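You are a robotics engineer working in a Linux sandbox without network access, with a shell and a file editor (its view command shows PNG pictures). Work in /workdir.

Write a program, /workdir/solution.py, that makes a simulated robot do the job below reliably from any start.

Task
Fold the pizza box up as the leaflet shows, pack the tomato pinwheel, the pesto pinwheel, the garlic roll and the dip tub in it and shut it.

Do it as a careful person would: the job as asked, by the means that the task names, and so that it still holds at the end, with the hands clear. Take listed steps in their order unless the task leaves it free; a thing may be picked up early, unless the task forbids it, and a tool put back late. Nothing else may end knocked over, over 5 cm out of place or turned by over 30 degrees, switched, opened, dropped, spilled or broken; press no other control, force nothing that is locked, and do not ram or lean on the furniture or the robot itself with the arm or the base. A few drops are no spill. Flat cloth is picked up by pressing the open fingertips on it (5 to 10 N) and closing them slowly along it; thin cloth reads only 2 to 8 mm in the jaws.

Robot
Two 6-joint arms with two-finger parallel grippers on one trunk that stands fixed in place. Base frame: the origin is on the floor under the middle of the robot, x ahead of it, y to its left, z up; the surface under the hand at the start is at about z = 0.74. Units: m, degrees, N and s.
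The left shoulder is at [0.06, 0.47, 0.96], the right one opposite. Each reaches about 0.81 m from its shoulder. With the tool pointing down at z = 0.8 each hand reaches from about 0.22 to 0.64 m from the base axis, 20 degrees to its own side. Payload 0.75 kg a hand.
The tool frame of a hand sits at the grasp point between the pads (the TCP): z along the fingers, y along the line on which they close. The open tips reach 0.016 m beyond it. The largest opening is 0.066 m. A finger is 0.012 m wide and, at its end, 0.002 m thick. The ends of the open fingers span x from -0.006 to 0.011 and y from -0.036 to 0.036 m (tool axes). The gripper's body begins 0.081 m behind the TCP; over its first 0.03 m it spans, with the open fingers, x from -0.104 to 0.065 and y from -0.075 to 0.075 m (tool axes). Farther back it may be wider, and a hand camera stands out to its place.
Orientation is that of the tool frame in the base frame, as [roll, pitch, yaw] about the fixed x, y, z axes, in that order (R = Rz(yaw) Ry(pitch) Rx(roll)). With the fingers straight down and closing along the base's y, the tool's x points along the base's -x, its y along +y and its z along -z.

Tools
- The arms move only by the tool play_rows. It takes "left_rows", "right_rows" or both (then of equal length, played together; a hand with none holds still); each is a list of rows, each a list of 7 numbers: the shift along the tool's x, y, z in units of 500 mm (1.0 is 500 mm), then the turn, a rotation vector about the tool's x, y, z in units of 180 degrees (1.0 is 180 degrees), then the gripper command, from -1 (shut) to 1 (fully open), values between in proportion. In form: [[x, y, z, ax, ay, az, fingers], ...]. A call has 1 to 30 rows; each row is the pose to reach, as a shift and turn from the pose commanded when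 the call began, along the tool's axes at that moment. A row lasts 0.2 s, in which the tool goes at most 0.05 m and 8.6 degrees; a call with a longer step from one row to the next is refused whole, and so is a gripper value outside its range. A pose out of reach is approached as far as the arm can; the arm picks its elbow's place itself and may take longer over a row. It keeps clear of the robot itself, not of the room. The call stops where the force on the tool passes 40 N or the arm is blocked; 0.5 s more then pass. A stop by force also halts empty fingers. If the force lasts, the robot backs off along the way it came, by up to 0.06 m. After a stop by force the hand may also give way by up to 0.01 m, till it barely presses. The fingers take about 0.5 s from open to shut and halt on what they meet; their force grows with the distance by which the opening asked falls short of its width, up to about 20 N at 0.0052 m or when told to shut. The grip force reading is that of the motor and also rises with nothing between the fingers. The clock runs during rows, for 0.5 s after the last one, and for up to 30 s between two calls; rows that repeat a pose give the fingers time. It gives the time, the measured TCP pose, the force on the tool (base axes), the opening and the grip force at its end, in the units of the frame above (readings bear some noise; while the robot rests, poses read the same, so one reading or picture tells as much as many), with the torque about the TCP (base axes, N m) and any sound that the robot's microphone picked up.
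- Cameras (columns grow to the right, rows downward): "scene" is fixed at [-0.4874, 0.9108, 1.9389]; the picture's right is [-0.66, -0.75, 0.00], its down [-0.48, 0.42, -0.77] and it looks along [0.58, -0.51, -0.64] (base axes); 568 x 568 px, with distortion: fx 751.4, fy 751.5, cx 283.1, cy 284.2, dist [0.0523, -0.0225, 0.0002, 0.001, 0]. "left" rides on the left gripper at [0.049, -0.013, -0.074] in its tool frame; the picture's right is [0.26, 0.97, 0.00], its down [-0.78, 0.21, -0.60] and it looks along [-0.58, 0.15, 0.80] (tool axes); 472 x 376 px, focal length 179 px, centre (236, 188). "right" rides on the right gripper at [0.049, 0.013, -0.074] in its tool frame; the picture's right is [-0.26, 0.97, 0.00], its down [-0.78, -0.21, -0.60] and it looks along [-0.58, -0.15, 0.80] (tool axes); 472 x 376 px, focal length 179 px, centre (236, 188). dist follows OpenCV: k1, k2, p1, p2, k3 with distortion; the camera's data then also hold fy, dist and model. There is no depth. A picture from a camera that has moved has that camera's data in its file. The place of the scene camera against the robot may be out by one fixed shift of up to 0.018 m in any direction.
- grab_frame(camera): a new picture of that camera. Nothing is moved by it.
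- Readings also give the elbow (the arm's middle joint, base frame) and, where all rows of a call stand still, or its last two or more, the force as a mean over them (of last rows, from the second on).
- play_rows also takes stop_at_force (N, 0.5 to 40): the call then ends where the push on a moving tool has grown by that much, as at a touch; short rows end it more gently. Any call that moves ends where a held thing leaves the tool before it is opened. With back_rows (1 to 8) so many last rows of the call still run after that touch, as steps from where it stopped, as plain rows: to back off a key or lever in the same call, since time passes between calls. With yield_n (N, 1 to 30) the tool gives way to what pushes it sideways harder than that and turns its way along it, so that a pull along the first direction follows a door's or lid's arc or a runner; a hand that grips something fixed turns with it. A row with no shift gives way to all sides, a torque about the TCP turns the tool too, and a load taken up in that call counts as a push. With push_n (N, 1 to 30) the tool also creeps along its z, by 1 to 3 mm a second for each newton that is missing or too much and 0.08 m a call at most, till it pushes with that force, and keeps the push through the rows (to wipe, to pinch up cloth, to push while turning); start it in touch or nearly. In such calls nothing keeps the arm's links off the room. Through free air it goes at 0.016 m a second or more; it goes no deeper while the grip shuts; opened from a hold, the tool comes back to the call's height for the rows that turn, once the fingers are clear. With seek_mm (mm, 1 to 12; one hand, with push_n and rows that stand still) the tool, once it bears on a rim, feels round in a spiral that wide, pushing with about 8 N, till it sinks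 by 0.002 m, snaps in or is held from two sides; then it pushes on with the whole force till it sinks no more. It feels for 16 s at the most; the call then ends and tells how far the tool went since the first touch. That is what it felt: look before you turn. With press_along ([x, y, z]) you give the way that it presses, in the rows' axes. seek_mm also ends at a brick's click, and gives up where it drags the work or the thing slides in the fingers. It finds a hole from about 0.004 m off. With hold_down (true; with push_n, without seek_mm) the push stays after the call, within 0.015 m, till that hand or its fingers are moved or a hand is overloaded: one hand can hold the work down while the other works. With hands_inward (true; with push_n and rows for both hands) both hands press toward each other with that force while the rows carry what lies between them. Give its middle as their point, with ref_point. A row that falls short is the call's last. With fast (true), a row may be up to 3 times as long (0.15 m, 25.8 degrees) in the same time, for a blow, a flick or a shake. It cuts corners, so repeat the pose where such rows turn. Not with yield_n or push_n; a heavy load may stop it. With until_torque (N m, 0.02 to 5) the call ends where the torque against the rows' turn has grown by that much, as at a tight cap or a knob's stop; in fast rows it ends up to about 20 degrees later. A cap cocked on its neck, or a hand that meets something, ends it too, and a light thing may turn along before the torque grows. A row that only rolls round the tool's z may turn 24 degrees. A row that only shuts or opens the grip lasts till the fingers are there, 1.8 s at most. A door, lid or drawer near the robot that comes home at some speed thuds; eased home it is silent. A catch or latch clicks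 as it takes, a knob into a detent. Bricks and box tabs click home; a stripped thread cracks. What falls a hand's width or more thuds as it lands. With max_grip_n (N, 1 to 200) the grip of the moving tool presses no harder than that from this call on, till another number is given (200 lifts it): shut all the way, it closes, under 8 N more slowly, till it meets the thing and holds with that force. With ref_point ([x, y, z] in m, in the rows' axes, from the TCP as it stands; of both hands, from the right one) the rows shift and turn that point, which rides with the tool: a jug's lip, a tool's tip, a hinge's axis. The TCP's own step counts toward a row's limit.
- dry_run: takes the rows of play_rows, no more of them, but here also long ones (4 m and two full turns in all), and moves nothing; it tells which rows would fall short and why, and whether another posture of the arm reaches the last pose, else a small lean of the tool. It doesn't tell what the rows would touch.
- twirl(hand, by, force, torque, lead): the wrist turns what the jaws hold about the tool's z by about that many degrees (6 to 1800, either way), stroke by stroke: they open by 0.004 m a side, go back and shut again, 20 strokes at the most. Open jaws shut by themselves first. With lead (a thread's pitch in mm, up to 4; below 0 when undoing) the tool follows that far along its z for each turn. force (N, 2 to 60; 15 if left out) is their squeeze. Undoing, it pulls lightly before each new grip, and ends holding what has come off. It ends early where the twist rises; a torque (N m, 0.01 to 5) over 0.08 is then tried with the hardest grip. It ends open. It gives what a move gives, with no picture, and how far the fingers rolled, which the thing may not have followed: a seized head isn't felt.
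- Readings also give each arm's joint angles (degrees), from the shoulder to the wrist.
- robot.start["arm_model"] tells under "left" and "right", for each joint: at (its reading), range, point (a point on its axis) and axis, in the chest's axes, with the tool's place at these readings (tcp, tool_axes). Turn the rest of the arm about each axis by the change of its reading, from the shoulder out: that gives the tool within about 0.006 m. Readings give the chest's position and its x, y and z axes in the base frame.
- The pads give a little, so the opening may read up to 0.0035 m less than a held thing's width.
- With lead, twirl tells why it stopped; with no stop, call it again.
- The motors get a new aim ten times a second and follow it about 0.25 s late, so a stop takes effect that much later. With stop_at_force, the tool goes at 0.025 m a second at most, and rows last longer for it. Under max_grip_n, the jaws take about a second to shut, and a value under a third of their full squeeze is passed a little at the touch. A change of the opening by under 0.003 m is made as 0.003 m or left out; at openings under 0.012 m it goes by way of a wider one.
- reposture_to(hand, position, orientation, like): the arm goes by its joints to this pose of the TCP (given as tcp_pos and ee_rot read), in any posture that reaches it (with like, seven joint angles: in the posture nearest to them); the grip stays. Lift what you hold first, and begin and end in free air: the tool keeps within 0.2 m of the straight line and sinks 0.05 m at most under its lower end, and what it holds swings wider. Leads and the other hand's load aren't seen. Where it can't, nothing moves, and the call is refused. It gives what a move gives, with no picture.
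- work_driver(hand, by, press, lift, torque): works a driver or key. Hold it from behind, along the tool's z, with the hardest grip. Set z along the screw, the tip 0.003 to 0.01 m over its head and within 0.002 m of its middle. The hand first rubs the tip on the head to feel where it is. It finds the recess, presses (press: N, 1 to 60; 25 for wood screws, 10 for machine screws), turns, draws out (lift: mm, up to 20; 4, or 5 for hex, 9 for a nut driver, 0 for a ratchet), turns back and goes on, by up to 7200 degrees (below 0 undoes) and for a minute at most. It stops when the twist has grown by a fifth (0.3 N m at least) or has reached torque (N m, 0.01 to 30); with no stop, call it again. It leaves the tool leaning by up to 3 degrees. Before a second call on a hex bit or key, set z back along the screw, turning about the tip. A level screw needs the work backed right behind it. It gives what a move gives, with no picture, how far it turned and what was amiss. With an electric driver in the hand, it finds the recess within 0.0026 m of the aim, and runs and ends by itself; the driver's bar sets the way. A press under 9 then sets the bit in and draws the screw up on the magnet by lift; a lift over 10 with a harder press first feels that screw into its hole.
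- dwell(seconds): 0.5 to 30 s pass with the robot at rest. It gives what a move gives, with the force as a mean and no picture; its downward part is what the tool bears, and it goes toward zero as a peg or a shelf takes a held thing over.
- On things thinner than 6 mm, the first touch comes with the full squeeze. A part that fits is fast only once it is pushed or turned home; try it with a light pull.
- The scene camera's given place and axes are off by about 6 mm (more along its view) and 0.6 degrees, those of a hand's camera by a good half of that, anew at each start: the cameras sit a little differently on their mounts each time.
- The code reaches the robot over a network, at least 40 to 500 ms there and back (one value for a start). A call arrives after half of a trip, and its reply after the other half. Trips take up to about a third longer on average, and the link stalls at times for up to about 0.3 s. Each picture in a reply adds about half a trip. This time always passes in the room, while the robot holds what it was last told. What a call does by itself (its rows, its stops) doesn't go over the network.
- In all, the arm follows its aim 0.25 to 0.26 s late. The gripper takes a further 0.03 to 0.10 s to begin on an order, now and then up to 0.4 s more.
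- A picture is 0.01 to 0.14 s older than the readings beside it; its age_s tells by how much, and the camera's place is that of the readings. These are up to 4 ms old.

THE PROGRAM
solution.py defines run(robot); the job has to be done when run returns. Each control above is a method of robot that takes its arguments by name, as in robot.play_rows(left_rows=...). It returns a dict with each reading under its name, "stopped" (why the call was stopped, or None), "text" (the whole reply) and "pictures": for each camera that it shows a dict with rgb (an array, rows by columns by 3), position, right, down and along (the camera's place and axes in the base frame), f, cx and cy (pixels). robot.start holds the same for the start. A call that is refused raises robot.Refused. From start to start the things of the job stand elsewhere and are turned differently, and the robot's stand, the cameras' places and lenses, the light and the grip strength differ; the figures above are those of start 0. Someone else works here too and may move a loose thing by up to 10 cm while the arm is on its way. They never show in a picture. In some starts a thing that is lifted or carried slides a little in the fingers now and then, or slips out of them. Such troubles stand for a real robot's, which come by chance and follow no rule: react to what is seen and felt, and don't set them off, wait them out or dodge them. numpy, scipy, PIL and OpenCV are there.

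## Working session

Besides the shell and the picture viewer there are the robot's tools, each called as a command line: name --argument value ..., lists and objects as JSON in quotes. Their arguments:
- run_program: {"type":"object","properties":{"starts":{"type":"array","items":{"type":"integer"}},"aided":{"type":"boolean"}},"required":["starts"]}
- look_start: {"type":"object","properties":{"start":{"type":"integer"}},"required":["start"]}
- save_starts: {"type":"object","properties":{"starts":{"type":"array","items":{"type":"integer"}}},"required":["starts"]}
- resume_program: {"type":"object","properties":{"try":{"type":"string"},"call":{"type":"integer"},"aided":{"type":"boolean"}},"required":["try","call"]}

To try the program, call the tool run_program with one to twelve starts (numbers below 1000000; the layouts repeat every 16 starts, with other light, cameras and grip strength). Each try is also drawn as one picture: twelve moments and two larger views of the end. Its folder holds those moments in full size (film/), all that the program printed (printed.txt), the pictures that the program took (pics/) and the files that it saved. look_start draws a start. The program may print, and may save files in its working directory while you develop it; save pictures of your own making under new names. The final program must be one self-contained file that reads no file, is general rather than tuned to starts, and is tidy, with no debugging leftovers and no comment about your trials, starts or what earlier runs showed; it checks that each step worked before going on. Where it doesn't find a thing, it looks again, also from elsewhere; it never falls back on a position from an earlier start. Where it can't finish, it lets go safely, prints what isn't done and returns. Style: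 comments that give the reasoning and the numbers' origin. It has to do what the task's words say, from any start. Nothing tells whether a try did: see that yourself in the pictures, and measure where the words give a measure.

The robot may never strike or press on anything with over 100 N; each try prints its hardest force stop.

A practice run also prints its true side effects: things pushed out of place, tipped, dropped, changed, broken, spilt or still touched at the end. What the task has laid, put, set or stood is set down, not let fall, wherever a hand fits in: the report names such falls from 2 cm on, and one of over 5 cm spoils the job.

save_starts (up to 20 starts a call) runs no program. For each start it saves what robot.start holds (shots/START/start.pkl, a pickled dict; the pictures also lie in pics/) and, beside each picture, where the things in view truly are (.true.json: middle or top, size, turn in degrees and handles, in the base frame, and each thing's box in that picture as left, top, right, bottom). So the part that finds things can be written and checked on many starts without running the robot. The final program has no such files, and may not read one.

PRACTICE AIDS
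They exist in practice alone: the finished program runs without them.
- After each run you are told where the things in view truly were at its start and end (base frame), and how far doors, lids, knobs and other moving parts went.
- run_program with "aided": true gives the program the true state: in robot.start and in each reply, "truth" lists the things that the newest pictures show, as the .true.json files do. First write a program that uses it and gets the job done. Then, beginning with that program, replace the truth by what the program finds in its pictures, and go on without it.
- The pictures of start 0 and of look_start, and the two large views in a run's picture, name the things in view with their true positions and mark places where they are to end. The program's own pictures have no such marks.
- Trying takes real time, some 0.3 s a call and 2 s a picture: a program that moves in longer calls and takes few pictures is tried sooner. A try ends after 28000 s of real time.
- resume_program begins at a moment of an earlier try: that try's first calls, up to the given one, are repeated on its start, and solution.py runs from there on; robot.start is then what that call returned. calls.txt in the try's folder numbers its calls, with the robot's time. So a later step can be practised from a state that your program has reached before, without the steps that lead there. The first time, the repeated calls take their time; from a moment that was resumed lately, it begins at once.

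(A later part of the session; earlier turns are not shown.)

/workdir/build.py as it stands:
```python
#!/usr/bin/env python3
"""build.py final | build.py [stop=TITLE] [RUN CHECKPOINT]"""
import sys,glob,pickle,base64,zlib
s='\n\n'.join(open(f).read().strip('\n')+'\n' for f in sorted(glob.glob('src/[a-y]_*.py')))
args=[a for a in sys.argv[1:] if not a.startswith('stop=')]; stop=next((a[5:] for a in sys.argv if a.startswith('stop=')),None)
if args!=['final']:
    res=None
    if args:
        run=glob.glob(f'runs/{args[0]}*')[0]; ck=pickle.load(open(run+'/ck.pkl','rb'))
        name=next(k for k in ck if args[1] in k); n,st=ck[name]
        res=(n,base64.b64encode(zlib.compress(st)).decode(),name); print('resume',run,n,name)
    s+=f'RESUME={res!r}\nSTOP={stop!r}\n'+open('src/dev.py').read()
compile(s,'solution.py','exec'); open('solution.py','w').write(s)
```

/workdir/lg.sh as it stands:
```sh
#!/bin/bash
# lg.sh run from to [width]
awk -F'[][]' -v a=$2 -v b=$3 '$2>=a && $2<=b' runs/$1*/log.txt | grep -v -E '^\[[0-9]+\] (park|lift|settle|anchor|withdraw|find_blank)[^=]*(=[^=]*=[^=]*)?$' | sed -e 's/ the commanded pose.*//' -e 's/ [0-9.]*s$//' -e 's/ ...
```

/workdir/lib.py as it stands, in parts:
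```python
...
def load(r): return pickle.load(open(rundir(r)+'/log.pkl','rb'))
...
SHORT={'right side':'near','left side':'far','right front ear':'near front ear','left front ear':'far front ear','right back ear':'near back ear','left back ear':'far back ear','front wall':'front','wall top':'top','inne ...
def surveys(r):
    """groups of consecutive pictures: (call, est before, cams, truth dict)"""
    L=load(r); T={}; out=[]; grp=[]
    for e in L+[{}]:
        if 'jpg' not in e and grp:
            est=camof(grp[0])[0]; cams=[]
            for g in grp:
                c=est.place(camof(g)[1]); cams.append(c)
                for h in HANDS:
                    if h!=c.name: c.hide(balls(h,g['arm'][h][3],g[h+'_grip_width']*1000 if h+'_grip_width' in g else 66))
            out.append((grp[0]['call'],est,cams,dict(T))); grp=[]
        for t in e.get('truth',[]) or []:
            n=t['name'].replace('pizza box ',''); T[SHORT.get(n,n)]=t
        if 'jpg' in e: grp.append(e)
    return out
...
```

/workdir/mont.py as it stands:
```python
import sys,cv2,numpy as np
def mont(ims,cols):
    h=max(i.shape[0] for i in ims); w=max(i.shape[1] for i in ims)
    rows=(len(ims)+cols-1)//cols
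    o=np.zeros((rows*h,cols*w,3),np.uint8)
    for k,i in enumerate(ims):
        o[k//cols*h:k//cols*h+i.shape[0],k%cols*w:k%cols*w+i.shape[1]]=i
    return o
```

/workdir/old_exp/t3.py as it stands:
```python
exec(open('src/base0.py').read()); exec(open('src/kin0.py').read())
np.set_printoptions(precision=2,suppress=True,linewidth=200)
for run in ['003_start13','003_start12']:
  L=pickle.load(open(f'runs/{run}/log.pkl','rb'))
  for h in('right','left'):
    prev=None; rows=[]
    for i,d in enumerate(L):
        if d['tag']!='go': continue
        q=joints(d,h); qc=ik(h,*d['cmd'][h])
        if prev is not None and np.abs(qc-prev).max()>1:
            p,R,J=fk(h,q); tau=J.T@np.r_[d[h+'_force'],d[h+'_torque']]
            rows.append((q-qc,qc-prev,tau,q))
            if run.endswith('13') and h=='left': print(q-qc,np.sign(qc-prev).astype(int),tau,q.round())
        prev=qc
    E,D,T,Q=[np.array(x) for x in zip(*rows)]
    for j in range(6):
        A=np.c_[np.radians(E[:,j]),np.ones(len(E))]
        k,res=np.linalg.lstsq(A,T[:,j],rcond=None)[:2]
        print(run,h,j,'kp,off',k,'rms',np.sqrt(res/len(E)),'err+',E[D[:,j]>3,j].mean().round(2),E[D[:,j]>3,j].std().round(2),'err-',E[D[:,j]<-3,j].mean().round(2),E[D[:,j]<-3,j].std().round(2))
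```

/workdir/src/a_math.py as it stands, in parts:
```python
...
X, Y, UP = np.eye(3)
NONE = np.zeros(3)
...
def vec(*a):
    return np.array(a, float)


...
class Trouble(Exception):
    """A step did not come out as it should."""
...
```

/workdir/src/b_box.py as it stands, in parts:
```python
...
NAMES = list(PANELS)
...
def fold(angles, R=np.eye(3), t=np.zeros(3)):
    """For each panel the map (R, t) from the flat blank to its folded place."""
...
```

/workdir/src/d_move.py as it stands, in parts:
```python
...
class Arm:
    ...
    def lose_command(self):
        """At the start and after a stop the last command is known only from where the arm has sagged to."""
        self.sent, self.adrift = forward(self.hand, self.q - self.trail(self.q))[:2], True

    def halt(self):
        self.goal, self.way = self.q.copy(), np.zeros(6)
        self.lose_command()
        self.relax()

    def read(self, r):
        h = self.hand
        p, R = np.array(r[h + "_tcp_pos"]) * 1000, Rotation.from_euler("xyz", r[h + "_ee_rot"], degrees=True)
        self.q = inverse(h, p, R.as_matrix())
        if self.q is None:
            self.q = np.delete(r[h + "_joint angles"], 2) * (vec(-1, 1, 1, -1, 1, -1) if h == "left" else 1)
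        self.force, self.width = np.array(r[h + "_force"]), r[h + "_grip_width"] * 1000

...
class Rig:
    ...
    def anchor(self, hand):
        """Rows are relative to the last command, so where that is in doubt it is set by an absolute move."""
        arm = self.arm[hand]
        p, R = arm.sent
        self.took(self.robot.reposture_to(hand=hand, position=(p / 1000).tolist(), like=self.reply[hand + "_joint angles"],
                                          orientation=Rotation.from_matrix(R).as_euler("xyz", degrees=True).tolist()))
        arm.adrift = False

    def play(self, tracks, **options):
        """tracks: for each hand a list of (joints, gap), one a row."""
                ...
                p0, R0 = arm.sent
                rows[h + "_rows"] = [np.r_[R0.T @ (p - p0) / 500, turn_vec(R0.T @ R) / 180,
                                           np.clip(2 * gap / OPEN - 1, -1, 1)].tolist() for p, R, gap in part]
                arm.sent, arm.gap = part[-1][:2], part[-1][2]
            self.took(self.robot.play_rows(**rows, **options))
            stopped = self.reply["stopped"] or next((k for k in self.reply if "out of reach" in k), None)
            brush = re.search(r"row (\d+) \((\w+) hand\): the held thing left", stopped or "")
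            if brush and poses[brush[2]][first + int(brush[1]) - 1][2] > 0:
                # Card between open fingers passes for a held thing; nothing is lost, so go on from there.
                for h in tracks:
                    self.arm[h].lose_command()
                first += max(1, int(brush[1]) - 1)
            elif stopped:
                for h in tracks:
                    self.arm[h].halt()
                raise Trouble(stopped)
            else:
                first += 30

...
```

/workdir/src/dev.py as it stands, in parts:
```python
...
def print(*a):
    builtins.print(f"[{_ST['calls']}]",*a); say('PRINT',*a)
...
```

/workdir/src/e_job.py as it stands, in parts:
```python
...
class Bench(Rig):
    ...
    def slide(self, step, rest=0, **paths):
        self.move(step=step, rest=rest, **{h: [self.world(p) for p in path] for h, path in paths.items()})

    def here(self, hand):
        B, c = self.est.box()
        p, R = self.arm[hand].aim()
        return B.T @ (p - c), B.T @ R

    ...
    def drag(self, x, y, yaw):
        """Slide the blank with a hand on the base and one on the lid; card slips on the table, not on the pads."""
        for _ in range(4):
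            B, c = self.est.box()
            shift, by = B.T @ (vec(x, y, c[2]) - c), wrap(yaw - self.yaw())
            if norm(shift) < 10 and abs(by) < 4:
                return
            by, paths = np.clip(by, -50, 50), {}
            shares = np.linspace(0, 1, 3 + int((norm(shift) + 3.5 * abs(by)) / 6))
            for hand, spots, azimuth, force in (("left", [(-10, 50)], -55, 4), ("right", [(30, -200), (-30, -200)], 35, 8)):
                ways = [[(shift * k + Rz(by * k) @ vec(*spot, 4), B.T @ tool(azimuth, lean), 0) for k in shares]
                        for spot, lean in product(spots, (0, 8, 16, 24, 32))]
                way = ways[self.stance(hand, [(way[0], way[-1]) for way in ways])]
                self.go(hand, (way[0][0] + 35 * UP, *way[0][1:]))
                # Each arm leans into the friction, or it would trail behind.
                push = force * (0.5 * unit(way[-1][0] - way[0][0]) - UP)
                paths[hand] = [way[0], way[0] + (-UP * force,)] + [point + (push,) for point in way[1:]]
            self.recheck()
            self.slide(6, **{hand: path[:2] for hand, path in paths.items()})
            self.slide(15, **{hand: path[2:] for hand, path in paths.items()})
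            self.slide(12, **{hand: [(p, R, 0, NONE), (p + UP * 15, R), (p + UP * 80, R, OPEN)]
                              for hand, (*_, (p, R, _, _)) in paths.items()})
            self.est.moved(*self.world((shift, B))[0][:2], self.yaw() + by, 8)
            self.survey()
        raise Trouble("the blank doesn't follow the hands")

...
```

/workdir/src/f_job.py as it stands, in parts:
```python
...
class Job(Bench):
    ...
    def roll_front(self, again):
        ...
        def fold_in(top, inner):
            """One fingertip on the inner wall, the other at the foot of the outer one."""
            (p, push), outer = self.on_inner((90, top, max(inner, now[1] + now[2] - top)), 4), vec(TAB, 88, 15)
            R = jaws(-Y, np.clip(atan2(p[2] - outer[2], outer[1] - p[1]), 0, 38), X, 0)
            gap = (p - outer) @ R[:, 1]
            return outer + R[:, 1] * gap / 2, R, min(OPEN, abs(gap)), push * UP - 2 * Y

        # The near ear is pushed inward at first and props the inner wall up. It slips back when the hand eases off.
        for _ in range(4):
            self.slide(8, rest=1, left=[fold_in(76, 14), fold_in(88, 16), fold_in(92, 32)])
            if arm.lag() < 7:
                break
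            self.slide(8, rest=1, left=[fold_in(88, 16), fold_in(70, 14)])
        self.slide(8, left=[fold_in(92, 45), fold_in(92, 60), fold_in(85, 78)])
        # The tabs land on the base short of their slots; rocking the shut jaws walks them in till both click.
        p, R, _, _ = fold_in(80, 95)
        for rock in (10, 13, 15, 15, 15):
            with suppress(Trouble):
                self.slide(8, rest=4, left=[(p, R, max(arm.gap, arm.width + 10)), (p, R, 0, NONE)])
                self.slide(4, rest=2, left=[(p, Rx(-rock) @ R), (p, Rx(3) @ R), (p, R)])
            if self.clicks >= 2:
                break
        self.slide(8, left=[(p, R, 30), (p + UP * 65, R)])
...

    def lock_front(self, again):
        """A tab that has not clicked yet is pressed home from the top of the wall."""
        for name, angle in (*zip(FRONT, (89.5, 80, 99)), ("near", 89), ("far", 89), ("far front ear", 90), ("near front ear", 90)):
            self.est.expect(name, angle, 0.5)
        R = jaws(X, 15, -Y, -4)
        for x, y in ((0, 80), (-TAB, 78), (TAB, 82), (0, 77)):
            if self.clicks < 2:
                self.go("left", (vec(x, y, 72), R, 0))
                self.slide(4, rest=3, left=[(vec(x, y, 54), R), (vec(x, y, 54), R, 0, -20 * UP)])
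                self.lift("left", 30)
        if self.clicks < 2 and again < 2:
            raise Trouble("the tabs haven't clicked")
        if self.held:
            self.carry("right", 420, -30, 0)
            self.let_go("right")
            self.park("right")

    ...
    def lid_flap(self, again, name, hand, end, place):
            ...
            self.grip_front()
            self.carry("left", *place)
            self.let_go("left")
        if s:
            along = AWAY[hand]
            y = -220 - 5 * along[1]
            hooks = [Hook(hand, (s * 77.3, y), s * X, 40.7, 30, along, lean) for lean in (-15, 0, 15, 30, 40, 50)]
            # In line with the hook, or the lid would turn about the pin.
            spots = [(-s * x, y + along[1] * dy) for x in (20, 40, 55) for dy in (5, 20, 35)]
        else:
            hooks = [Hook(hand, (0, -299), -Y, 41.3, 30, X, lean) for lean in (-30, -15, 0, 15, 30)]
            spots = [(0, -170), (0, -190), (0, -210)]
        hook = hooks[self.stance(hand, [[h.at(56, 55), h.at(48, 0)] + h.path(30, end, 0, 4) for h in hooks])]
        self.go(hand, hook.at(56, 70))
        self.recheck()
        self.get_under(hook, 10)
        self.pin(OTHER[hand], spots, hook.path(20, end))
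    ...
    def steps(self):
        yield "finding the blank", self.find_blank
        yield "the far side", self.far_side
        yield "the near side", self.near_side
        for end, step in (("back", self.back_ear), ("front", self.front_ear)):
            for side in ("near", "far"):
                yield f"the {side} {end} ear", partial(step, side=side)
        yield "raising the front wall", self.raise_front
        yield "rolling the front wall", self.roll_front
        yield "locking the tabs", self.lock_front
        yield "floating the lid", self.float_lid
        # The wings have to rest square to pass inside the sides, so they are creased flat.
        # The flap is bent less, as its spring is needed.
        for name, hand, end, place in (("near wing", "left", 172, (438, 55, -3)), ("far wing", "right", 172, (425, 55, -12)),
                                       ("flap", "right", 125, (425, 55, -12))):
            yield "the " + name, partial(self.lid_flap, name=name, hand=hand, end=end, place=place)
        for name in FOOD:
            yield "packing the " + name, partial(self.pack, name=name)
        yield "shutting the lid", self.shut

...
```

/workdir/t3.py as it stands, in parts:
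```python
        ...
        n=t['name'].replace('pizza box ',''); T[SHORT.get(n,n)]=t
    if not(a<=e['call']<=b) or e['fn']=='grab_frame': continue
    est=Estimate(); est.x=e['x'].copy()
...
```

```bash
cd /workdir; cat > t4.py <<'E'
from lib import *
r=sys.argv[1]; a,b=int(sys.argv[2]),int(sys.argv[3])
L=load(r); T={}
for e in L:
    for t in e.get('truth',[]) or []:
        n=t['name'].replace('pizza box ',''); T[SHORT.get(n,n)]=dict(t,call=e['call'])
    if not(a<=e['call']<=b) or e['fn']=='grab_frame': continue
    A={n:T[n]['now'] for n in NAMES if n in T and 'now' in T[n]}
    R,t=fold(A)['inner']
    print(e['call'],' '.join(f"{n}={A[n]:.1f}{'' if T[n]['call']==e['call'] else '?'}" for n in('front','top','inner','near','far')),'tab',(R@vec(45,195,1.5)+t)[1:],'w',round(e['left_grip_width']*1000,1),e.get('heard') or '')
E
OMP_NUM_THREADS=1 python3 t4.py 048_start17 243 268; OMP_NUM_THREADS=1 python3 t4.py 048_start26 192 198; OMP_NUM_THREADS=1 python3 t4.py 048_start23 294 298; OMP_NUM_THREADS=1 python3 t4.py 048_start19 272 276
```

```text
243 front=88.8 top=95.2 inner=64.8 near=89.9 far=90.0 tab [61.9  3.1] w 20.1 
244 front=89.7 top=69.9 inner=106.2 near=88.2 far=89.9 tab [76.3  2.7] w 10.3 
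245 front=89.9 top=71.9 inner=108.3 near=88.4 far=89.9 tab [79.9  2.3] w 8.4 
246 front=90.0 top=68.9 inner=111.1 near=88.4 far=90.0 tab [79.9  2.7] w 8.4 
247 front=89.8 top=69.8 inner=107.9 near=88.2 far=90.1 tab [77.8  2.6] w 9.9 
248 front=89.9 top=72.7 inner=107.5 near=88.5 far=90.1 tab [79.9  2.2] w 8.4 
249 front=89.9 top=71.8 inner=108.3 near=88.4 far=90.0 tab [79.8  2.3] w 8.4 
250 front=90.0 top=69.4 inner=110.6 near=88.3 far=90.1 tab [79.9  2.6] w 8.4 
251 front=89.7 top=69.8 inner=106.2 near=88.2 far=90.0 tab [76.3  2.7] w 10.6 
252 front=89.9 top=71.1 inner=109.1 near=88.4 far=90.1 tab [80.   2.4] w 8.4 
253 front=89.8 top=69.8 inner=108.1 near=88.3 far=90.1 tab [78.   2.6] w 29.6 
257 front=89.7 top=69.8 inner=107.7 near=88.3 far=90.1 tab [77.6  2.6] w 0.0 
258 front=89.7 top=69.8 inner=107.6 near=88.3 far=90.1 tab [77.5  2.7] w 0.0 
259 front=89.6 top=70.6 inner=106.6 near=88.4 far=90.1 tab [77.3  2.6] w 0.0 
260 front=89.6 top=70.2 inner=106.9 near=88.3 far=90.1 tab [77.2  2.6] w 0.0 
261 front=89.6 top=70.1 inner=106.9 near=88.3 far=90.1 tab [77.1  2.7] w 0.0 
262 front=89.5 top=71.0 inner=105.8 near=88.3 far=90.1 tab [76.9  2.6] w 0.0 
263 front=89.6 top=70.2 inner=106.3 near=88.3 far=90.1 tab [76.7  2.7] w 0.0 
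264 front=89.6 top=70.1 inner=106.3 near=88.3 far=90.1 tab [76.6  2.7] w 0.0 
265 front=89.5 top=70.9 inner=105.3 near=88.3 far=90.2 tab [76.4  2.6] w 0.0 
266 front=89.5 top=70.2 inner=105.7 near=88.3 far=90.1 tab [76.2  2.7] w 0.0 
267 front=89.5 top=70.2 inner=105.7 near=88.3 far=90.1 tab [76.2  2.7] w 0.0 
268 front=89.4 top=70.9 inner=104.8 near=88.3 far=90.1 tab [75.9  2.7] w 0.0 
192 front=88.7 top=85.8 inner=78.4 near=89.1 far=90.0 tab [65.5  3. ] w 18.2 
193 front=89.9 top=70.8 inner=109.3 near=88.4 far=90.3 tab [79.9  2.4] w 8.4 
194 front=89.9 top=72.1 inner=108.1 near=88.4 far=90.3 tab [79.9  2.3] w 8.4 
195 front=89.9 top=72.8 inner=107.4 near=88.5 far=90.2 tab [79.9  2.2] w 8.4 
196 front=89.8 top=75.3 inner=105.0 near=88.6 far=90.2 tab [79.9  1.9] w 8.5 
197 front=89.6 top=80.7 inner=99.7 near=88.8 far=90.2 tab [79.9  1.3] w 8.5 click, click
198 front=89.5 top=80.4 inner=98.6 near=88.8 far=90.2 tab [78.6  1.4] w 29.5 
294 front=88.7 top=89.1 inner=73.6 near=89.5 far=89.8 tab [64.1  3. ] w 19.4 
295 front=89.9 top=72.2 inner=107.9 near=88.4 far=89.9 tab [79.8  2.3] w 8.5 
296 front=89.7 top=76.4 inner=103.9 near=88.6 far=90.0 tab [79.9  1.8] w 8.8 
297 front=89.6 top=80.3 inner=100.1 near=88.7 far=90.0 tab [79.9  1.3] w 8.5 click, click
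298 front=89.5 top=80.0 inner=99.1 near=88.7 far=90.0 tab [78.7  1.4] w 29.6 
272 front=88.8 top=91.4 inner=70.2 near=89.7 far=89.6 tab [63.2  3. ] w 18.0 
273 front=90.0 top=69.5 inner=110.5 near=88.3 far=89.6 tab [79.8  2.6] w 8.3 
274 front=89.9 top=72.7 inner=107.5 near=88.4 far=89.6 tab [79.9  2.2] w 8.3 
275 front=89.6 top=80.4 inner=100.0 near=88.8 far=89.7 tab [79.9  1.3] w 8.3 click, click
276 front=89.5 top=80.2 inner=98.9 near=88.8 far=89.7 tab [78.7  1.4] w 30.4 
```

```bash
cd /workdir; OMP_NUM_THREADS=1 python3 t3.py 048_start26 229 240 | cut -c1-190;  OMP_NUM_THREADS=1 python3 t3.py 048_start26 264 276 | cut -c1-190; ./lg.sh 048_start23 322 380 130 | grep -v survey
```

```text
229  l: box[ -87.4 -219.1   20.6] lag[1.1 0.  1.6] F[-5.8 12.3  2.8] w66 r: box[  -2.7 -341.9  103.2] lag[-4.7  2.6 -4.1] F[ 1.9  0.8 -4.2] w66 [439.  60. 741.] -2.0
230  l: box[ -86.2 -220.    20.9] lag[-0.1  0.9  1.3] F[-3.7  7.1  2.9] w66 r: box[  51.8 -257.7   37.3] lag[-4.2  1.5 -2.9] F[-7.4 -4.8  2.3] w0 [439.  60. 741.] -2.0
231  l: box[ -85.3 -221.7   20.1] lag[-0.1  1.   2.1] F[-4.3  6.2  2.7] w66 r: box[  51.3 -256.4    4.6] lag[-2.2  1.  -0.3] F[ 2.8  2.  14.1] w0 [442.  60. 758.] -3.0
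232  l: box[ -62.2 -224.3   39.1] lag[10.8  3.6  6.5] F[-16.1  15.6   2. ] w66 r: box[  50.8 -256.8    5.1] lag[-1.8  1.4 -0.8] F[10.3  4.4 13.2] w0 [442.  60. 760.] -3.0
233  l: box[ -60.6 -223.2   38.6] lag[8.1 1.3 7. ] F[-17.9  12.6   2.2] w66 r: box[  50.3 -256.3    5. ] lag[-1.8  1.4 -0.7] F[10.4  3.4 12.9] w0 [447.  60. 760.] -4.0
234  l: box[ -58.5 -223.2   25.5] lag[13.7 -0.4 13.2] F[-21.   17.5   3.1] w66 r: box[  45.3 -257.7    2.9] lag[-2.5  5.4  1.4] F[ 8.7  0.6 13.1] w0 [466.  58. 752.] -7.0
235  l: box[ -60.2 -222.5   26.1] lag[12.4  0.9 12.6] F[-15.8   4.6   1.1] w66 r: box[  42.4 -257.9    2.9] lag[-3.2  6.   1.4] F[ 8.6  0.6 15.9] w0 [465.  57. 752.] -6.0
236  l: box[ -55.  -226.2   19.3] lag[16.7  7.1  4. ] F[-25.6  21.6  10.2] w66 r: box[  45.5 -257.6    2.8] lag[-5.5  7.8  1.5] F[10.3  0.2 15.3] w0 [464.  55. 752.] -6.0
237  l: box[ -57.7 -225.6   20. ] lag[15.4  8.2  3.4] F[-14.1   0.3   7. ] w66 r: box[  42.2 -257.7    2.8] lag[-6.7  8.2  1.6] F[11.2  0.9 14.3] w0 [464.  54. 752.] -5.0
238  l: box[ -78.  -221.6   37.7] lag[ 2.5 -1.4  7.2] F[  7.8 -14.3  -6.6] w66 r: box[  43.2 -257.5    3. ] lag[-5.8  7.6  1.4] F[ 5.7 -1.3 12.7] w0 [471.  55. 753.] -7.0
239  l: box[ -79.2 -225.1   95.3] lag[ 3.6  2.1 -0.4] F[-0.9  1.3 -5.4] w66 r: box[  43.1 -257.5    2.9] lag[-5.7  7.6  1.5] F[ 4.5 -0.8 13.5] w0 [471.  55. 753.] -7.0
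240  l: box[ -77.5 -227.5   97.2] lag[ 3.2  2.6 -2.4] F[-0.7 -0.1 -3.7] w66 r: box[  41.8 -253.3   65.9] lag[-3.2  1.5 -1.5] F[-0.1 -0.4 -5.1] w0 [470.  57. 741.] -7.0
264  l: box[ -83.4 -220.1   20.2] lag[ 0.8 -0.1  2. ] F[-5.4 12.9  3. ] w66 [443.  59. 741.] -3.0
265  l: box[ -81.8 -220.6   20.4] lag[-0.9  0.4  1.8] F[-3.1  5.9  2.6] w66 r: box[  55.1 -257.    37.9] lag[-3.3  1.9 -3.5] F[-7.7 -4.3  3. ] w0 [443.  59. 741.] -3.0
266  l: box[ -81.6 -219.6   20.4] lag[-1.1  0.4  1.8] F[-3.2  4.9  1.5] w66 r: box[  52.9 -255.8    3.3] lag[-1.1  1.7  1.1] F[ 3.3  1.8 14.7] w0 [443.  58. 753.] -3.0
267  l: box[ -56.3 -219.4   44.4] lag[5.8 2.1 1.2] F[-15.1  13.4   3.1] w66 r: box[  49.9 -255.9    3.2] lag[-0.5  2.   1.2] F[13.9  6.5 14.5] w0 [441.  57. 753.] -2.0
268  l: box[ -54.3 -219.2   44.4] lag[3.8 2.  1.2] F[-13.5  10.6   3.9] w66 r: box[  49.8 -255.9    3.2] lag[-0.4  2.1  1.2] F[13.8  4.  14.5] w0 [441.  57. 753.] -2.0
269  l: box[ -37.  -219.3   37.8] lag[4.5 1.2 0.8] F[-12.9   9.2   4.9] w66 r: box[  53.  -255.2    3.2] lag[-0.3  2.1  1.2] F[ 6.3  1.6 14.9] w0 [442.  57. 753.] -3.0
270  l: box[ -29.3 -215.8   36.1] lag[-3.2 -2.3  2.6] F[-11.6  10.4   3.9] w66 r: box[  53.  -255.2    3.2] lag[-0.3  2.2  1.2] F[ 5.9  1.6 14.2] w0 [442.  57. 753.] -3.0
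271  l: box[ -20.  -217.5   27.4] lag[-3.8 -0.7 -4.1] F[-13.2  16.7  10.9] w66 r: box[  53.2 -255.2    3. ] lag[-0.4  2.2  1.4] F[ 2.2  1.8 16.8] w0 [442.  57. 753.] -3.0
272  l: box[ -19.9 -217.7   27.3] lag[-3.9 -0.4 -3.9] F[-9.   9.1 13.2] w65 r: box[  53.3 -255.3    2.9] lag[-0.5  2.3  1.5] F[ 4.5  1.4 19.8] w0 [442.  57. 753.] -3.0
273  l: box[ -19.8 -218.2   27.4] lag[-4.  0. -4.] F[-1.6  0.6 12.2] w65 r: box[  53.3 -255.3    2.9] lag[-0.5  2.3  1.5] F[ 4.5  0.9 19.5] w0 [442.  57. 753.] -3.0
274  l: box[ -57.9 -219.9   43.9] lag[-0.   1.7  0.9] F[  7.4 -14.8  -4.4] w66 r: box[  53.1 -255.2    3.1] lag[-0.3  2.2  1.3] F[-0.5 -1.1 19.2] w0 [442.  57. 753.] -3.0
275  l: box[ -58.6 -220.    94.1] lag[0.6 1.9 0.7] F[-1.6  1.9 -4.7] w66 r: box[  53.1 -255.2    3.1] lag[-0.3  2.2  1.3] F[-0.5 -0.2 18.7] w0 [442.  57. 753.] -3.0
276  l: box[ -58.7 -221.9   96.2] lag[ 0.8  2.8 -1.3] F[ 0.6 -0.7 -4.4] w66 r: box[  56.5 -256.    66.9] lag[-3.7  2.  -2.5] F[-0.9 -0.3 -4.9] w0 [442.  58. 741.] -3.0
[324] == done floating the lid t 674.0 front=90 top=80 inner=99 far=90 ffe=90 fbe=93 near=89 nfe=90 nbe=93
[325] lid_flap l22 w=65.6 F=12 back=10 
[329] get_under<lid_flap l13 w=65.6 F=12  
[330] pin<lid_flap r14 w=0.0 F=11  
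[331] pin<lid_flap r9 w=0.0 F=18 pizza=[437,59,757,-3] nw=7 fw=3 
[332] crease<lid_flap l16 w=66.0 F=22 r16 w=0.0 F=19 pizza=[434,58,753,-2] nw=68 
[333] settle<crease l2 w=66.0 F=14 nw=85 
[334] crease<lid_flap l9 w=66.0 F=16 r9 w=0.0 F=16 nw=129 
[335] settle<crease l2 w=66.0 F=16 nw=139 
[336] crease<lid_flap l9 w=66.0 F=23 r9 w=0.0 F=18 nw=172 
[339] crease<lid_flap l8 w=65.6 F=17 r8 w=0.0 F=18 nw=98 
[341] lift<crease r9 w=0.0 F=6 pizza=[435,60,741,-3] 
[345] == done the near wing t 720.3 front=90 top=80 inner=99 back=8 far=90 ffe=90 fbe=93 near=89 nfe=90 nbe=93 nw=98
[347] pinch<grip_front l17 w=37.7 F=8  
[351] pinch<grip_front l12 w=8.5 F=5  
[352] carry<lid_flap l4 w=8.5 F=10 pizza=[424,58,743,-12] 
[353] let_go<lid_flap l10 w=25.5 F=4  
[354] lid_flap r24 w=65.6 F=14  
[358] get_under<lid_flap r13 w=65.6 F=16  
[359] pin<lid_flap l18 w=0.0 F=2  
[360] pin<lid_flap l9 w=0.0 F=15 pizza=[421,59,755,-12] fw=12 
[361] crease<lid_flap l16 w=0.0 F=18 r16 w=66.0 F=17 fw=86 
[363] crease<lid_flap l9 w=0.0 F=18 r9 w=65.6 F=15 fw=119 
[365] crease<lid_flap l9 w=0.0 F=22 r9 w=63.2 F=22 fw=172 
[368] crease<lid_flap l8 w=0.0 F=15 r8 w=65.6 F=12 fw=98 
[370] lift<crease l9 w=0.0 F=6 pizza=[424,57,741,-13] 
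[374] == done the far wing t 784.8 front=90 top=80 inner=99 back=8 far=90 ffe=90 fbe=93 fw=98 near=89 nfe=90 nbe=93 nw=98
[375] lid_flap r13 w=65.6 F=7  
[379] get_under<lid_flap r12 w=65.6 F=7  
[380] pin<lid_flap l7 w=0.0 F=3  
```

```bash
cd /workdir; python3 - <<'E'
import re
def sub(f,a,b,c=1):
    s=open(f).read(); assert s.count(a)>=1,(f,a); open(f,'w').write(s.replace(a,b) if c==0 else s.replace(a,b,c))
sub('src/d_move.py','''                # Card between open fingers passes for a held thing; nothing is lost, so go on from there.
                for h in tracks:
                    self.arm[h].lose_command()
                first += max(1, int(brush[1]) - 1)
            elif stopped:
                for h in tracks:
                    self.arm[h].halt()
                raise Trouble(stopped)
''','''                # Card between open fingers passes for a held thing. Nothing is lost, so take up the commands again.
                first += int(brush[1])
                for h, arm in self.arm.items():
                    arm.sent = poses[h][first - 1][:2] if h in tracks else arm.sent
                    self.anchor(h)
            elif stopped:
                for arm in self.arm.values():
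                    arm.halt()
                raise Trouble(stopped)
''')
sub('src/f_job.py','''        self.slide(8, left=[fold_in(92, 45), fold_in(92, 60), fold_in(85, 78)])
''','''        for angles in ((92, 45), (92, 60), (85, 78)):
            self.slide(8, left=[fold_in(*angles)])
''')
sub('src/e_job.py','''(("left", [(-10, 50)], -55, 4), ("right", [(30, -200), (-30, -200)], 35, 8))''','''(("left", [(-10, 50)], -55, 9), ("right", [(30, -200), (-30, -200)], 35, 9))''')
sub('src/f_job.py','''for x in (20, 40, 55) for dy in (5, 20, 35)]''','''for x in (-5, 10) for dy in (25, 40)]''')
E
python3 build.py 'stop=locking' 048_start17 raising
```

```text
resume runs/048_start17 231 raising the front wall
```

resume_program --try "048_start17" --call 231 --aided true

```text
start 17: the program ran to its end; ended at 572 s after 38 calls; force stops 0; side effects: none; picture: runs/049_start17/film.png
truly, at the start (base frame, m): pizza box middle [0.445, -0.038, 0.741], turned 170.0 degrees; tomato pinwheel middle [0.37, 0.253, 0.764], turned -40.0 degrees; pizza box inside top [0.445, -0.04, 0.743], turned 170.0 degrees; pesto pinwheel middle [0.404, 0.334, 0.764], turned 90.0 degrees; garlic roll middle [0.483, 0.295, 0.767], turned -70.0 degrees; dip tub middle [0.515, 0.375, 0.767], turned -70.0 degrees; pizza box right side middle [0.341, -0.019, 0.741], turned to 0.0 degrees (shut 90.0, open 0.0); pizza box right back ear middle [0.321, -0.128, 0.741], turned to 0.0 degrees (shut 90.0, open 0.0); serving board middle [0.442, 0.314, 0.746], turned -70.0 degrees; pizza box right front ear middle [0.361, 0.092, 0.741], turned to -0.0 degrees (shut 90.0, open 0.0); pizza box back wall middle [0.425, -0.148, 0.741], turned to -0.0 degrees (shut 90.0, open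 0.0); pizza box front wall middle [0.466, 0.072, 0.741], turned to -0.0 degrees (shut 90.0, open 0.0); pizza box wall top middle [0.471, 0.1, 0.741], turned to -0.0 degrees (shut 90.0, open 0.0); pizza box left side middle [0.55, -0.058, 0.741], turned to 0.0 degrees (shut 90.0, open 0.0); pizza box right lid wing middle [0.31, -0.239, 0.741], turned to 0.0 degrees (shut 90.0, open 0.0); pizza box inner wall middle [0.476, 0.127, 0.741], turned to 0.0 degrees (shut 90.0, open 0.0)
truly, at the end (base frame, m): pizza box middle [0.422, -0.029, 0.741], turned 180.0 degrees; tomato pinwheel middle [0.37, 0.253, 0.764], turned -40.0 degrees; pizza box inside top [0.422, -0.031, 0.743], turned 180.0 degrees; pesto pinwheel middle [0.404, 0.334, 0.764], turned 90.0 degrees; garlic roll middle [0.483, 0.295, 0.767], turned -70.0 degrees; dip tub middle [0.515, 0.375, 0.767], turned -70.0 degrees; pizza box right side middle [0.34, -0.029, 0.767], turned to 89.3 degrees (shut 90.0, open 0.0); pizza box wall top middle [0.422, 0.054, 0.791], turned to 91.5 degrees (shut 90.0, open 0.0); pizza box inner wall middle [0.422, 0.05, 0.767], turned to 87.6 degrees (shut 90.0, open 0.0); pizza box right back ear middle [0.367, -0.111, 0.767], turned to 92.8 degrees (shut 90.0, open 0.0); pizza box front wall middle [0.422, 0.058, 0.767], turned to 89.4 degrees (shut 90.0, open 0.0); pizza box left side middle [0.503, -0.03, 0.767], turned to 90.1 degrees (shut 90.0, open 0.0); pizza box left back ear middle [0.474, -0.111, 0.766], turned to 93.1 degrees (shut 90.0, open 0.0); pizza box back wall middle [0.421, -0.141, 0.741], turned to 0.0 degrees (shut 90.0, open 0.0); pizza box right lid wing middle [0.324, -0.25, 0.742], turned to 0.7 degrees (shut 90.0, open 0.0); pizza box lid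 middle [0.42, -0.248, 0.741], turned to -0.0 degrees (shut 90.0, open 0.0)
truly, parts that move: pizza box right side turns from 90 (shut) to 0 (open) degrees: 0 at the start, -10.1 to 142.8 on the way, 89.3 at the end; pizza box right back ear turns from 90 (shut) to 0 (open) degrees: 0 at the start, -17.6 to 172 on the way, 92.8 at the end; pizza box right front ear turns from 90 (shut) to 0 (open) degrees: -0 at the start, -17.6 to 156.1 on the way, 89.6 at the end; pizza box back wall turns from 90 (shut) to 0 (open) degrees: -0 at the start, -1.2 to 3.7 on the way, 0 at the end; pizza box front wall turns from 90 (shut) to 0 (open) degrees: -0 at the start, -0.1 to 90.6 on the way, 89.4 at the end; pizza box wall top turns from 90 (shut) to 0 (open) degrees: -0 at the start, -0 to 97.3 on the way, 91.5 at the end; pizza box left side turns from 90 (shut) to 0 (open) degrees: 0 at the start, 0 to 138.4 on the way, 90.1 at the end; pizza box right lid wing turns from 90 (shut) to 0 (open) degrees: 0 at the start, 0 to 0.7 on the way, 0.7 at the end
```

```bash
cd /workdir; ./lg.sh 049 236 300 150;  OMP_NUM_THREADS=1 python3 t3.py 049 240 262 | cut -c1-190; OMP_NUM_THREADS=1 python3 t4.py 049 240 262
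```

```text
[236]    survey est [382.8 -85.1  15.3] err [-0.2  0.9  0.3] near=73/78
[237] roll_front l5 w=66.1 F=9  
[238] roll_front l30 w=65.7 F=8 ffe=88 top=3 front=75 nfe=85 
[239] roll_front l19 w=65.7 F=12 inner=14 top=62 front=91 near=82 nfe=104 
[240] roll_front l8 w=44.8 F=14 inner=21 top=97 near=90 nfe=93 
[241] roll_front l2 w=40.3 F=9 inner=32 !! stopped in row 2 (left hand): the held thing left the tool;
[242] anchor<roll_front pizza=[386,-90,741,16] inner=36 nfe=90 
[244] roll_front l2 w=30.4 F=5 inner=51 !! stopped in row 2 (left hand): the held thing left the tool;
[247] roll_front l1 w=22.0 F=14 inner=60 !! stopped in row 1 (left hand): the held thing left the tool;
[250] roll_front l7 w=20.1 F=17 inner=64 
[251] roll_front l16 w=8.4 F=1 inner=111 top=69 
[252] roll_front l8 w=9.9 F=3  
[253] roll_front l18 w=8.4 F=13  
[254] roll_front l8 w=8.4 F=1  
[255] roll_front l20 w=8.4 F=17  
[256] roll_front l8 w=8.4 F=1  
[257] roll_front l20 w=8.4 F=13  
[258] roll_front l8 w=8.4 F=9  
[259] roll_front l20 w=8.4 F=14 inner=105 top=75 
[260] roll_front l11 w=29.6 F=4  
[263]    survey est [383.1 -85.3  15.4] err [-3.9  1.7  0.4] top=80/76 inner=99/103 ffe=85/90 near=74/88 nfe=81/90
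[263] == done rolling the front wall t 550.8 front=90 top=76 inner=103 far=90 ffe=90 fbe=93 near=88 nfe=90 nbe=93
[264] lock_front l16 w=0.0 F=17 inner=102 
[265] lock_front l13 w=0.0 F=19 inner=88 top=92 !! None ['heard: click, click'] click, click
[267] carry<lock_front r8 w=1.9 F=10 pizza=[421,-30,743,0] 
[268] let_go<lock_front r10 w=25.8 F=5  
[269] == done locking the tabs t 571.7 front=89 top=92 inner=88 far=90 ffe=90 fbe=93 near=89 nfe=90 nbe=93
240  l: box[42.1 69.  25.6] lag[-0.3  1.3 -2.7] F[-2.9 11.7  6.4] w45 r: box[ 81.4 -31.6  28.8] lag[0.2 3.5 4. ] F[-5.8 -3.8 13.3] w2 [385. -89. 741.] 16.0
241  l: box[42.6 71.1 22.2] lag[-0.8  1.9 -2.9] F[ 3.2 -7.7  2.6] w40 r: box[ 81.5 -31.5  28.9] lag[0.1 3.4 3.9] F[-2.  -0.3  3.8] w2 [385. -89. 741.] 16.0
242  l: box[41.9 72.8 20.8] lag[-0.8  1.5 -1.5] F[-2.2  8.7  4.1] w39 r: box[ 81.3 -31.7  29. ] lag[-0.5  4.8  3.8] F[ 0.1 -1.4  1.3] w2 [386. -90. 741.] 16.0
243  l: box[41.8 72.5 20.8] lag[-0.7  1.7 -1.5] F[-1.3  7.8  4.7] w39 r: box[ 81.5 -31.6  28.9] lag[-0.6  4.7  3.9] F[-4.3 -4.2 13.5] w2 [386. -90. 741.] 16.0
244  l: box[41.6 77.  19.4] lag[-1.2  2.5 -3.5] F[ 0.5 -4.5  0.9] w30 r: box[ 82.1 -31.5  29. ] lag[-1.9  5.9  3.7] F[-1.  -1.6  3.1] w2 [387. -91. 741.] 16.0
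245  l: box[41.1 75.8 19.8] lag[-0.9  2.7 -3.9] F[-3.8 13.7  6.1] w28 r: box[ 81.3 -31.7  28.9] lag[-1.4  5.   3.9] F[ 1.5 -0.3  0.8] w2 [387. -90. 742.] 16.0
246  l: box[41.3 75.6 19.8] lag[-1.1  2.8 -3.9] F[-4.5 13.3  6. ] w28 r: box[ 81.5 -31.7  28.7] lag[-1.6  5.1  4. ] F[ 0.6 -3.3 11.7] w2 [387. -90. 741.] 16.0
247  l: box[40.8 79.3 18.9] lag[-1.3  3.8 -4.2] F[  4.7 -12.1   6. ] w22 r: box[ 81.4 -31.1  28.8] lag[-2.2  5.7  4. ] F[-1.7 -1.1  3.3] w2 [388. -91. 741.] 16.0
248  l: box[40.8 79.5 19. ] lag[-1.2  3.6 -4.3] F[-4.9 15.7  4.2] w22 r: box[ 81.4 -31.1  28.9] lag[-2.2  5.7  3.9] F[ 0.9 -1.1  1.3] w2 [388. -91. 741.] 16.0
249  l: box[40.9 79.5 19. ] lag[-1.3  3.7 -4.3] F[-4.6 15.3  4.2] w22 r: box[ 81.4 -31.1  28.9] lag[-2.2  5.7  3.9] F[-2.2 -3.7 11. ] w2 [388. -91. 741.] 16.0
250  l: box[40.9 79.9 19.6] lag[-0.2  3.8 -5.1] F[  6.2 -16.2   0.5] w20 r: box[ 81.4 -32.   29. ] lag[-1.1  3.1  3.8] F[-1.4 -1.8 12. ] w2 [386. -88. 741.] 16.0
251  l: box[39.1 85.6 20.3] lag[-0.8 -0.9 -5.8] F[-0.7  0.7 -0.2] w8 r: box[ 81.4 -30.7  28.9] lag[-1.6  3.5  3.9] F[-1.9 -3.  12.9] w2 [387. -88. 742.] 15.0
252  l: box[40.2 85.4 21.5] lag[-1.7  0.2 -7. ] F[-0.8  3.   0.8] w10 r: box[ 82.1 -30.6  28.9] lag[-1.9  4.4  3.9] F[-0.5 -3.  11.7] w2 [387. -89. 743.] 15.0
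253  l: box[39.3 86.5 18.7] lag[-1.7 -0.6 -4.2] F[  4.9 -12.3   0.7] w8 r: box[ 81.3 -30.4  28.9] lag[-2.1  4.5  3.9] F[-1.6 -3.9 11.3] w2 [388. -89. 741.] 15.0
254  l: box[39.5 86.4 19.4] lag[-1.9 -0.5 -4.9] F[ 0.4 -0.  -0.6] w8 r: box[ 81.4 -30.4  29. ] lag[-2.2  4.5  3.8] F[-0.8 -2.7 12.1] w2 [388. -89. 742.] 15.0
255  l: box[40.6 86.2 17. ] lag[-2.3 -1.5 -2.5] F[  6.9 -15.5  -0.6] w8 r: box[ 82.  -30.6  28.9] lag[-2.1  3.4  3.9] F[-1.  -1.9 12.4] w2 [387. -88. 741.] 15.0
256  l: box[40.8 86.2 19.1] lag[-2.5 -1.5 -4.6] F[ 0.5  1.2 -0.4] w8 r: box[ 82.  -30.5  28.9] lag[-2.1  3.3  3.9] F[-1.  -2.4 12.2] w2 [387. -88. 742.] 15.0
257  l: box[40.4 85.8 16.8] lag[-2.4 -2.1 -2.3] F[  5.5 -11.6   0.7] w8 r: box[ 81.4 -31.1  28.6] lag[-1.8  3.   4.2] F[ 0.6 -2.3 12. ] w2 [387. -87. 741.] 15.0
258  l: box[39.8 85.8 17.2] lag[-1.8 -2.1 -2.6] F[-3.2  8.2  0.1] w8 r: box[ 81.6 -31.3  28.7] lag[-2.   3.2  4.1] F[ 0.3 -2.9 12.4] w2 [387. -87. 742.] 15.0
259  l: box[40.1 85.9 14.8] lag[-2.1 -2.2 -0.3] F[  5.1 -12.7   0.2] w8 r: box[ 81.3 -31.   28.6] lag[-1.7  2.9  4.2] F[ 0.2 -2.3 11. ] w2 [387. -87. 741.] 15.0
260  l: box[40.1 83.7 79.3] lag[-2.1  0.   0.2] F[ 0.1 -0.1 -4.2] w30 r: box[ 81.3 -30.9  28.7] lag[-1.7  2.8  4.1] F[-0.2 -1.5 12.5] w2 [387. -87. 741.] 15.0
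240 front=90.5 top=96.6 inner=21.0 near=90.4 far=89.8 tab [33.7 26.4] w 44.8 
241 front=90.4 top=96.9 inner=31.7 near=90.3 far=90.0 tab [39.2 18.2] w 40.3 
242 front=90.3 top=96.7 inner=36.4 near=90.1 far=90.0 tab [41.8 15.3] w 39.1 
243 front=90.3 top=96.7 inner=36.0 near=90.0 far=90.0 tab [41.6 15.6] w 39.1 
244 front=90.2 top=96.4 inner=51.4 near=90.0 far=90.0 tab [52.   7.1] w 30.4 
245 front=89.9 top=96.5 inner=50.6 near=90.0 far=90.0 tab [51.5  7.6] w 28.5 
246 front=90.0 top=96.5 inner=50.4 near=90.0 far=90.0 tab [51.4  7.6] w 28.5 
247 front=90.0 top=97.3 inner=60.1 near=90.0 far=90.0 tab [59.7  3.1] w 22.0 
248 front=90.0 top=97.2 inner=60.2 near=90.0 far=90.0 tab [59.7  3.2] w 22.0 
249 front=90.0 top=97.2 inner=60.2 near=90.0 far=90.0 tab [59.7  3.2] w 21.7 
250 front=88.8 top=96.1 inner=63.5 near=90.0 far=90.0 tab [61.6  3.1] w 20.1 
251 front=90.3 top=69.4 inner=110.7 near=88.3 far=90.1 tab [79.9  2.6] w 8.4 
252 front=90.5 top=68.7 inner=108.7 near=88.2 far=90.9 tab [77.5  2.7] w 9.9 
253 front=90.0 top=69.6 inner=110.4 near=88.3 far=90.2 tab [79.8  2.6] w 8.4 
254 front=90.2 top=71.1 inner=109.0 near=88.4 far=90.1 tab [79.9  2.4] w 8.4 
255 front=90.0 top=70.6 inner=109.5 near=88.4 far=90.1 tab [79.9  2.5] w 8.4 
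256 front=90.2 top=70.6 inner=109.5 near=88.4 far=89.9 tab [79.9  2.4] w 8.4 
257 front=90.2 top=71.3 inner=108.8 near=88.4 far=90.0 tab [79.9  2.4] w 8.4 
258 front=90.3 top=70.0 inner=110.0 near=88.4 far=90.0 tab [79.8  2.5] w 8.4 
259 front=90.1 top=75.0 inner=105.2 near=88.6 far=90.1 tab [79.8  1.9] w 8.4 
260 front=89.6 top=75.9 inner=103.1 near=88.5 far=90.1 tab [78.7  1.9] w 29.6 
```

```bash
cd /workdir; cp -r src src_048; python3 - <<'E'
s=open('src/f_job.py').read()
a=s.index("        for angles in ((92, 45), (92, 60), (85, 78)):")
b=s.index("    def lock_front")
s=s[:a]+'''        self.slide(8, left=[fold_in(92, 45), fold_in(92, 60), fold_in(85, 78)])
        p, R, _, _ = fold_in(80, 95)
        self.slide(8, rest=4, left=[(p, R, arm.gap), (p, R, 0, NONE)])

    def experiment(self, again):
        p, R = self.here("left")
        arm = self.arm["left"]
        for f in (10, 20, 28):
            self.slide(8, rest=2, left=[(p, R, 0, -f * UP)])
        self.slide(8, rest=2, left=[(p, R, 0, NONE)])
        for gap in (5, 6.5):
            self.slide(8, rest=2, left=[(p, R, 16), (p + 14 * UP, R, 16), (p + 14 * UP, R, 0)])
            self.play({"left": [(arm.goal, 0)] * 3}, max_grip_n=20 - 2 * gap)
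            self.slide(3, rest=2, left=[(p + 14 * UP, R, 0, -10 * UP), (p, R, 0, -15 * UP)])
            self.slide(8, rest=2, left=[(p, R, 0, NONE)])

'''+s[b:]
s=s.replace('''        yield "locking the tabs"''','''        yield "experiment", self.experiment
        yield "locking the tabs"''')
open('src/f_job.py','w').write(s)
E
python3 build.py 'stop=experiment' 048_start17 raising
```

```text
resume runs/048_start17 231 raising the front wall
```

resume_program --try "048_start17" --call 231 --aided true

```text
start 17: the program ran to its end; ended at 532 s after 27 calls; force stops 0; side effects: pizza box front is still touched; pizza box inner is still touched; pizza box left side is still touched; picture: runs/050_start17/film.png
truly, at the start (base frame, m): pizza box middle [0.445, -0.038, 0.741], turned 170.0 degrees; tomato pinwheel middle [0.37, 0.253, 0.764], turned -40.0 degrees; pizza box inside top [0.445, -0.04, 0.743], turned 170.0 degrees; pesto pinwheel middle [0.404, 0.334, 0.764], turned 90.0 degrees; garlic roll middle [0.483, 0.295, 0.767], turned -70.0 degrees; dip tub middle [0.515, 0.375, 0.767], turned -70.0 degrees; pizza box right side middle [0.341, -0.019, 0.741], turned to 0.0 degrees (shut 90.0, open 0.0); pizza box right back ear middle [0.321, -0.128, 0.741], turned to 0.0 degrees (shut 90.0, open 0.0); serving board middle [0.442, 0.314, 0.746], turned -70.0 degrees; pizza box right front ear middle [0.361, 0.092, 0.741], turned to -0.0 degrees (shut 90.0, open 0.0); pizza box back wall middle [0.425, -0.148, 0.741], turned to -0.0 degrees (shut 90.0, open 0.0); pizza box front wall middle [0.466, 0.072, 0.741], turned to -0.0 degrees (shut 90.0, open 0.0); pizza box wall top middle [0.471, 0.1, 0.741], turned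 to -0.0 degrees (shut 90.0, open 0.0); pizza box left side middle [0.55, -0.058, 0.741], turned to 0.0 degrees (shut 90.0, open 0.0); pizza box right lid wing middle [0.31, -0.239, 0.741], turned to 0.0 degrees (shut 90.0, open 0.0); pizza box inner wall middle [0.476, 0.127, 0.741], turned to 0.0 degrees (shut 90.0, open 0.0)
truly, at the end (base frame, m): pizza box middle [0.383, -0.082, 0.741], turned -165.0 degrees; tomato pinwheel middle [0.37, 0.253, 0.764], turned -40.0 degrees; pizza box inside top [0.383, -0.084, 0.743], turned -165.0 degrees; pesto pinwheel middle [0.404, 0.334, 0.764], turned 90.0 degrees; garlic roll middle [0.483, 0.295, 0.767], turned -70.0 degrees; dip tub middle [0.515, 0.375, 0.767], turned -70.0 degrees; pizza box left front ear middle [0.412, 0.012, 0.767], turned to 89.5 degrees (shut 90.0, open 0.0); pizza box inner wall middle [0.363, -0.011, 0.769], turned to 81.5 degrees (shut 90.0, open 0.0); pizza box left side middle [0.462, -0.061, 0.767], turned to 89.9 degrees (shut 90.0, open 0.0); pizza box front wall middle [0.36, 0.002, 0.767], turned to 88.7 degrees (shut 90.0, open 0.0); pizza box wall top middle [0.361, -0.001, 0.792], turned to 83.8 degrees (shut 90.0, open 0.0); pizza box left back ear middle [0.456, -0.147, 0.766], turned to 93.1 degrees (shut 90.0, open 0.0); pizza box right front ear middle [0.31, -0.016, 0.767], turned to 89.5 degrees (shut 90.0, open 0.0); pizza box back wall middle [0.412, -0.19, 0.741], turned to 0.1 degrees (shut 90.0, open 0.0); pizza box right side middle [0.304, -0.104, 0.767], turned to 88.7 degrees (shut 90.0, open 0.0); pizza box left lid wing middle [0.534, -0.271, 0.742], turned to 0.4 degrees (shut 90.0, open 0.0)
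truly, parts that move: pizza box right side turns from 90 (shut) to 0 (open) degrees: 0 at the start, 0 to 90.4 on the way, 88.7 at the end; pizza box right back ear turns from 90 (shut) to 0 (open) degrees: 0 at the start, 0 to 92.9 on the way, 92.9 at the end; pizza box right front ear turns from 90 (shut) to 0 (open) degrees: -0 at the start, -0 to 103.2 on the way, 89.5 at the end; pizza box back wall turns from 90 (shut) to 0 (open) degrees: -0 at the start, -0 to 2.3 on the way, 0.1 at the end; pizza box front wall turns from 90 (shut) to 0 (open) degrees: -0 at the start, -0 to 90.6 on the way, 88.7 at the end; pizza box wall top turns from 90 (shut) to 0 (open) degrees: -0 at the start, -0 to 97.3 on the way, 83.8 at the end; pizza box left side turns from 90 (shut) to 0 (open) degrees: 0 at the start, 0 to 91.5 on the way, 89.9 at the end; pizza box right lid wing turns from 90 (shut) to 0 (open) degrees: 0 at the start, 0 to 0 on the way, 0 at the end
```

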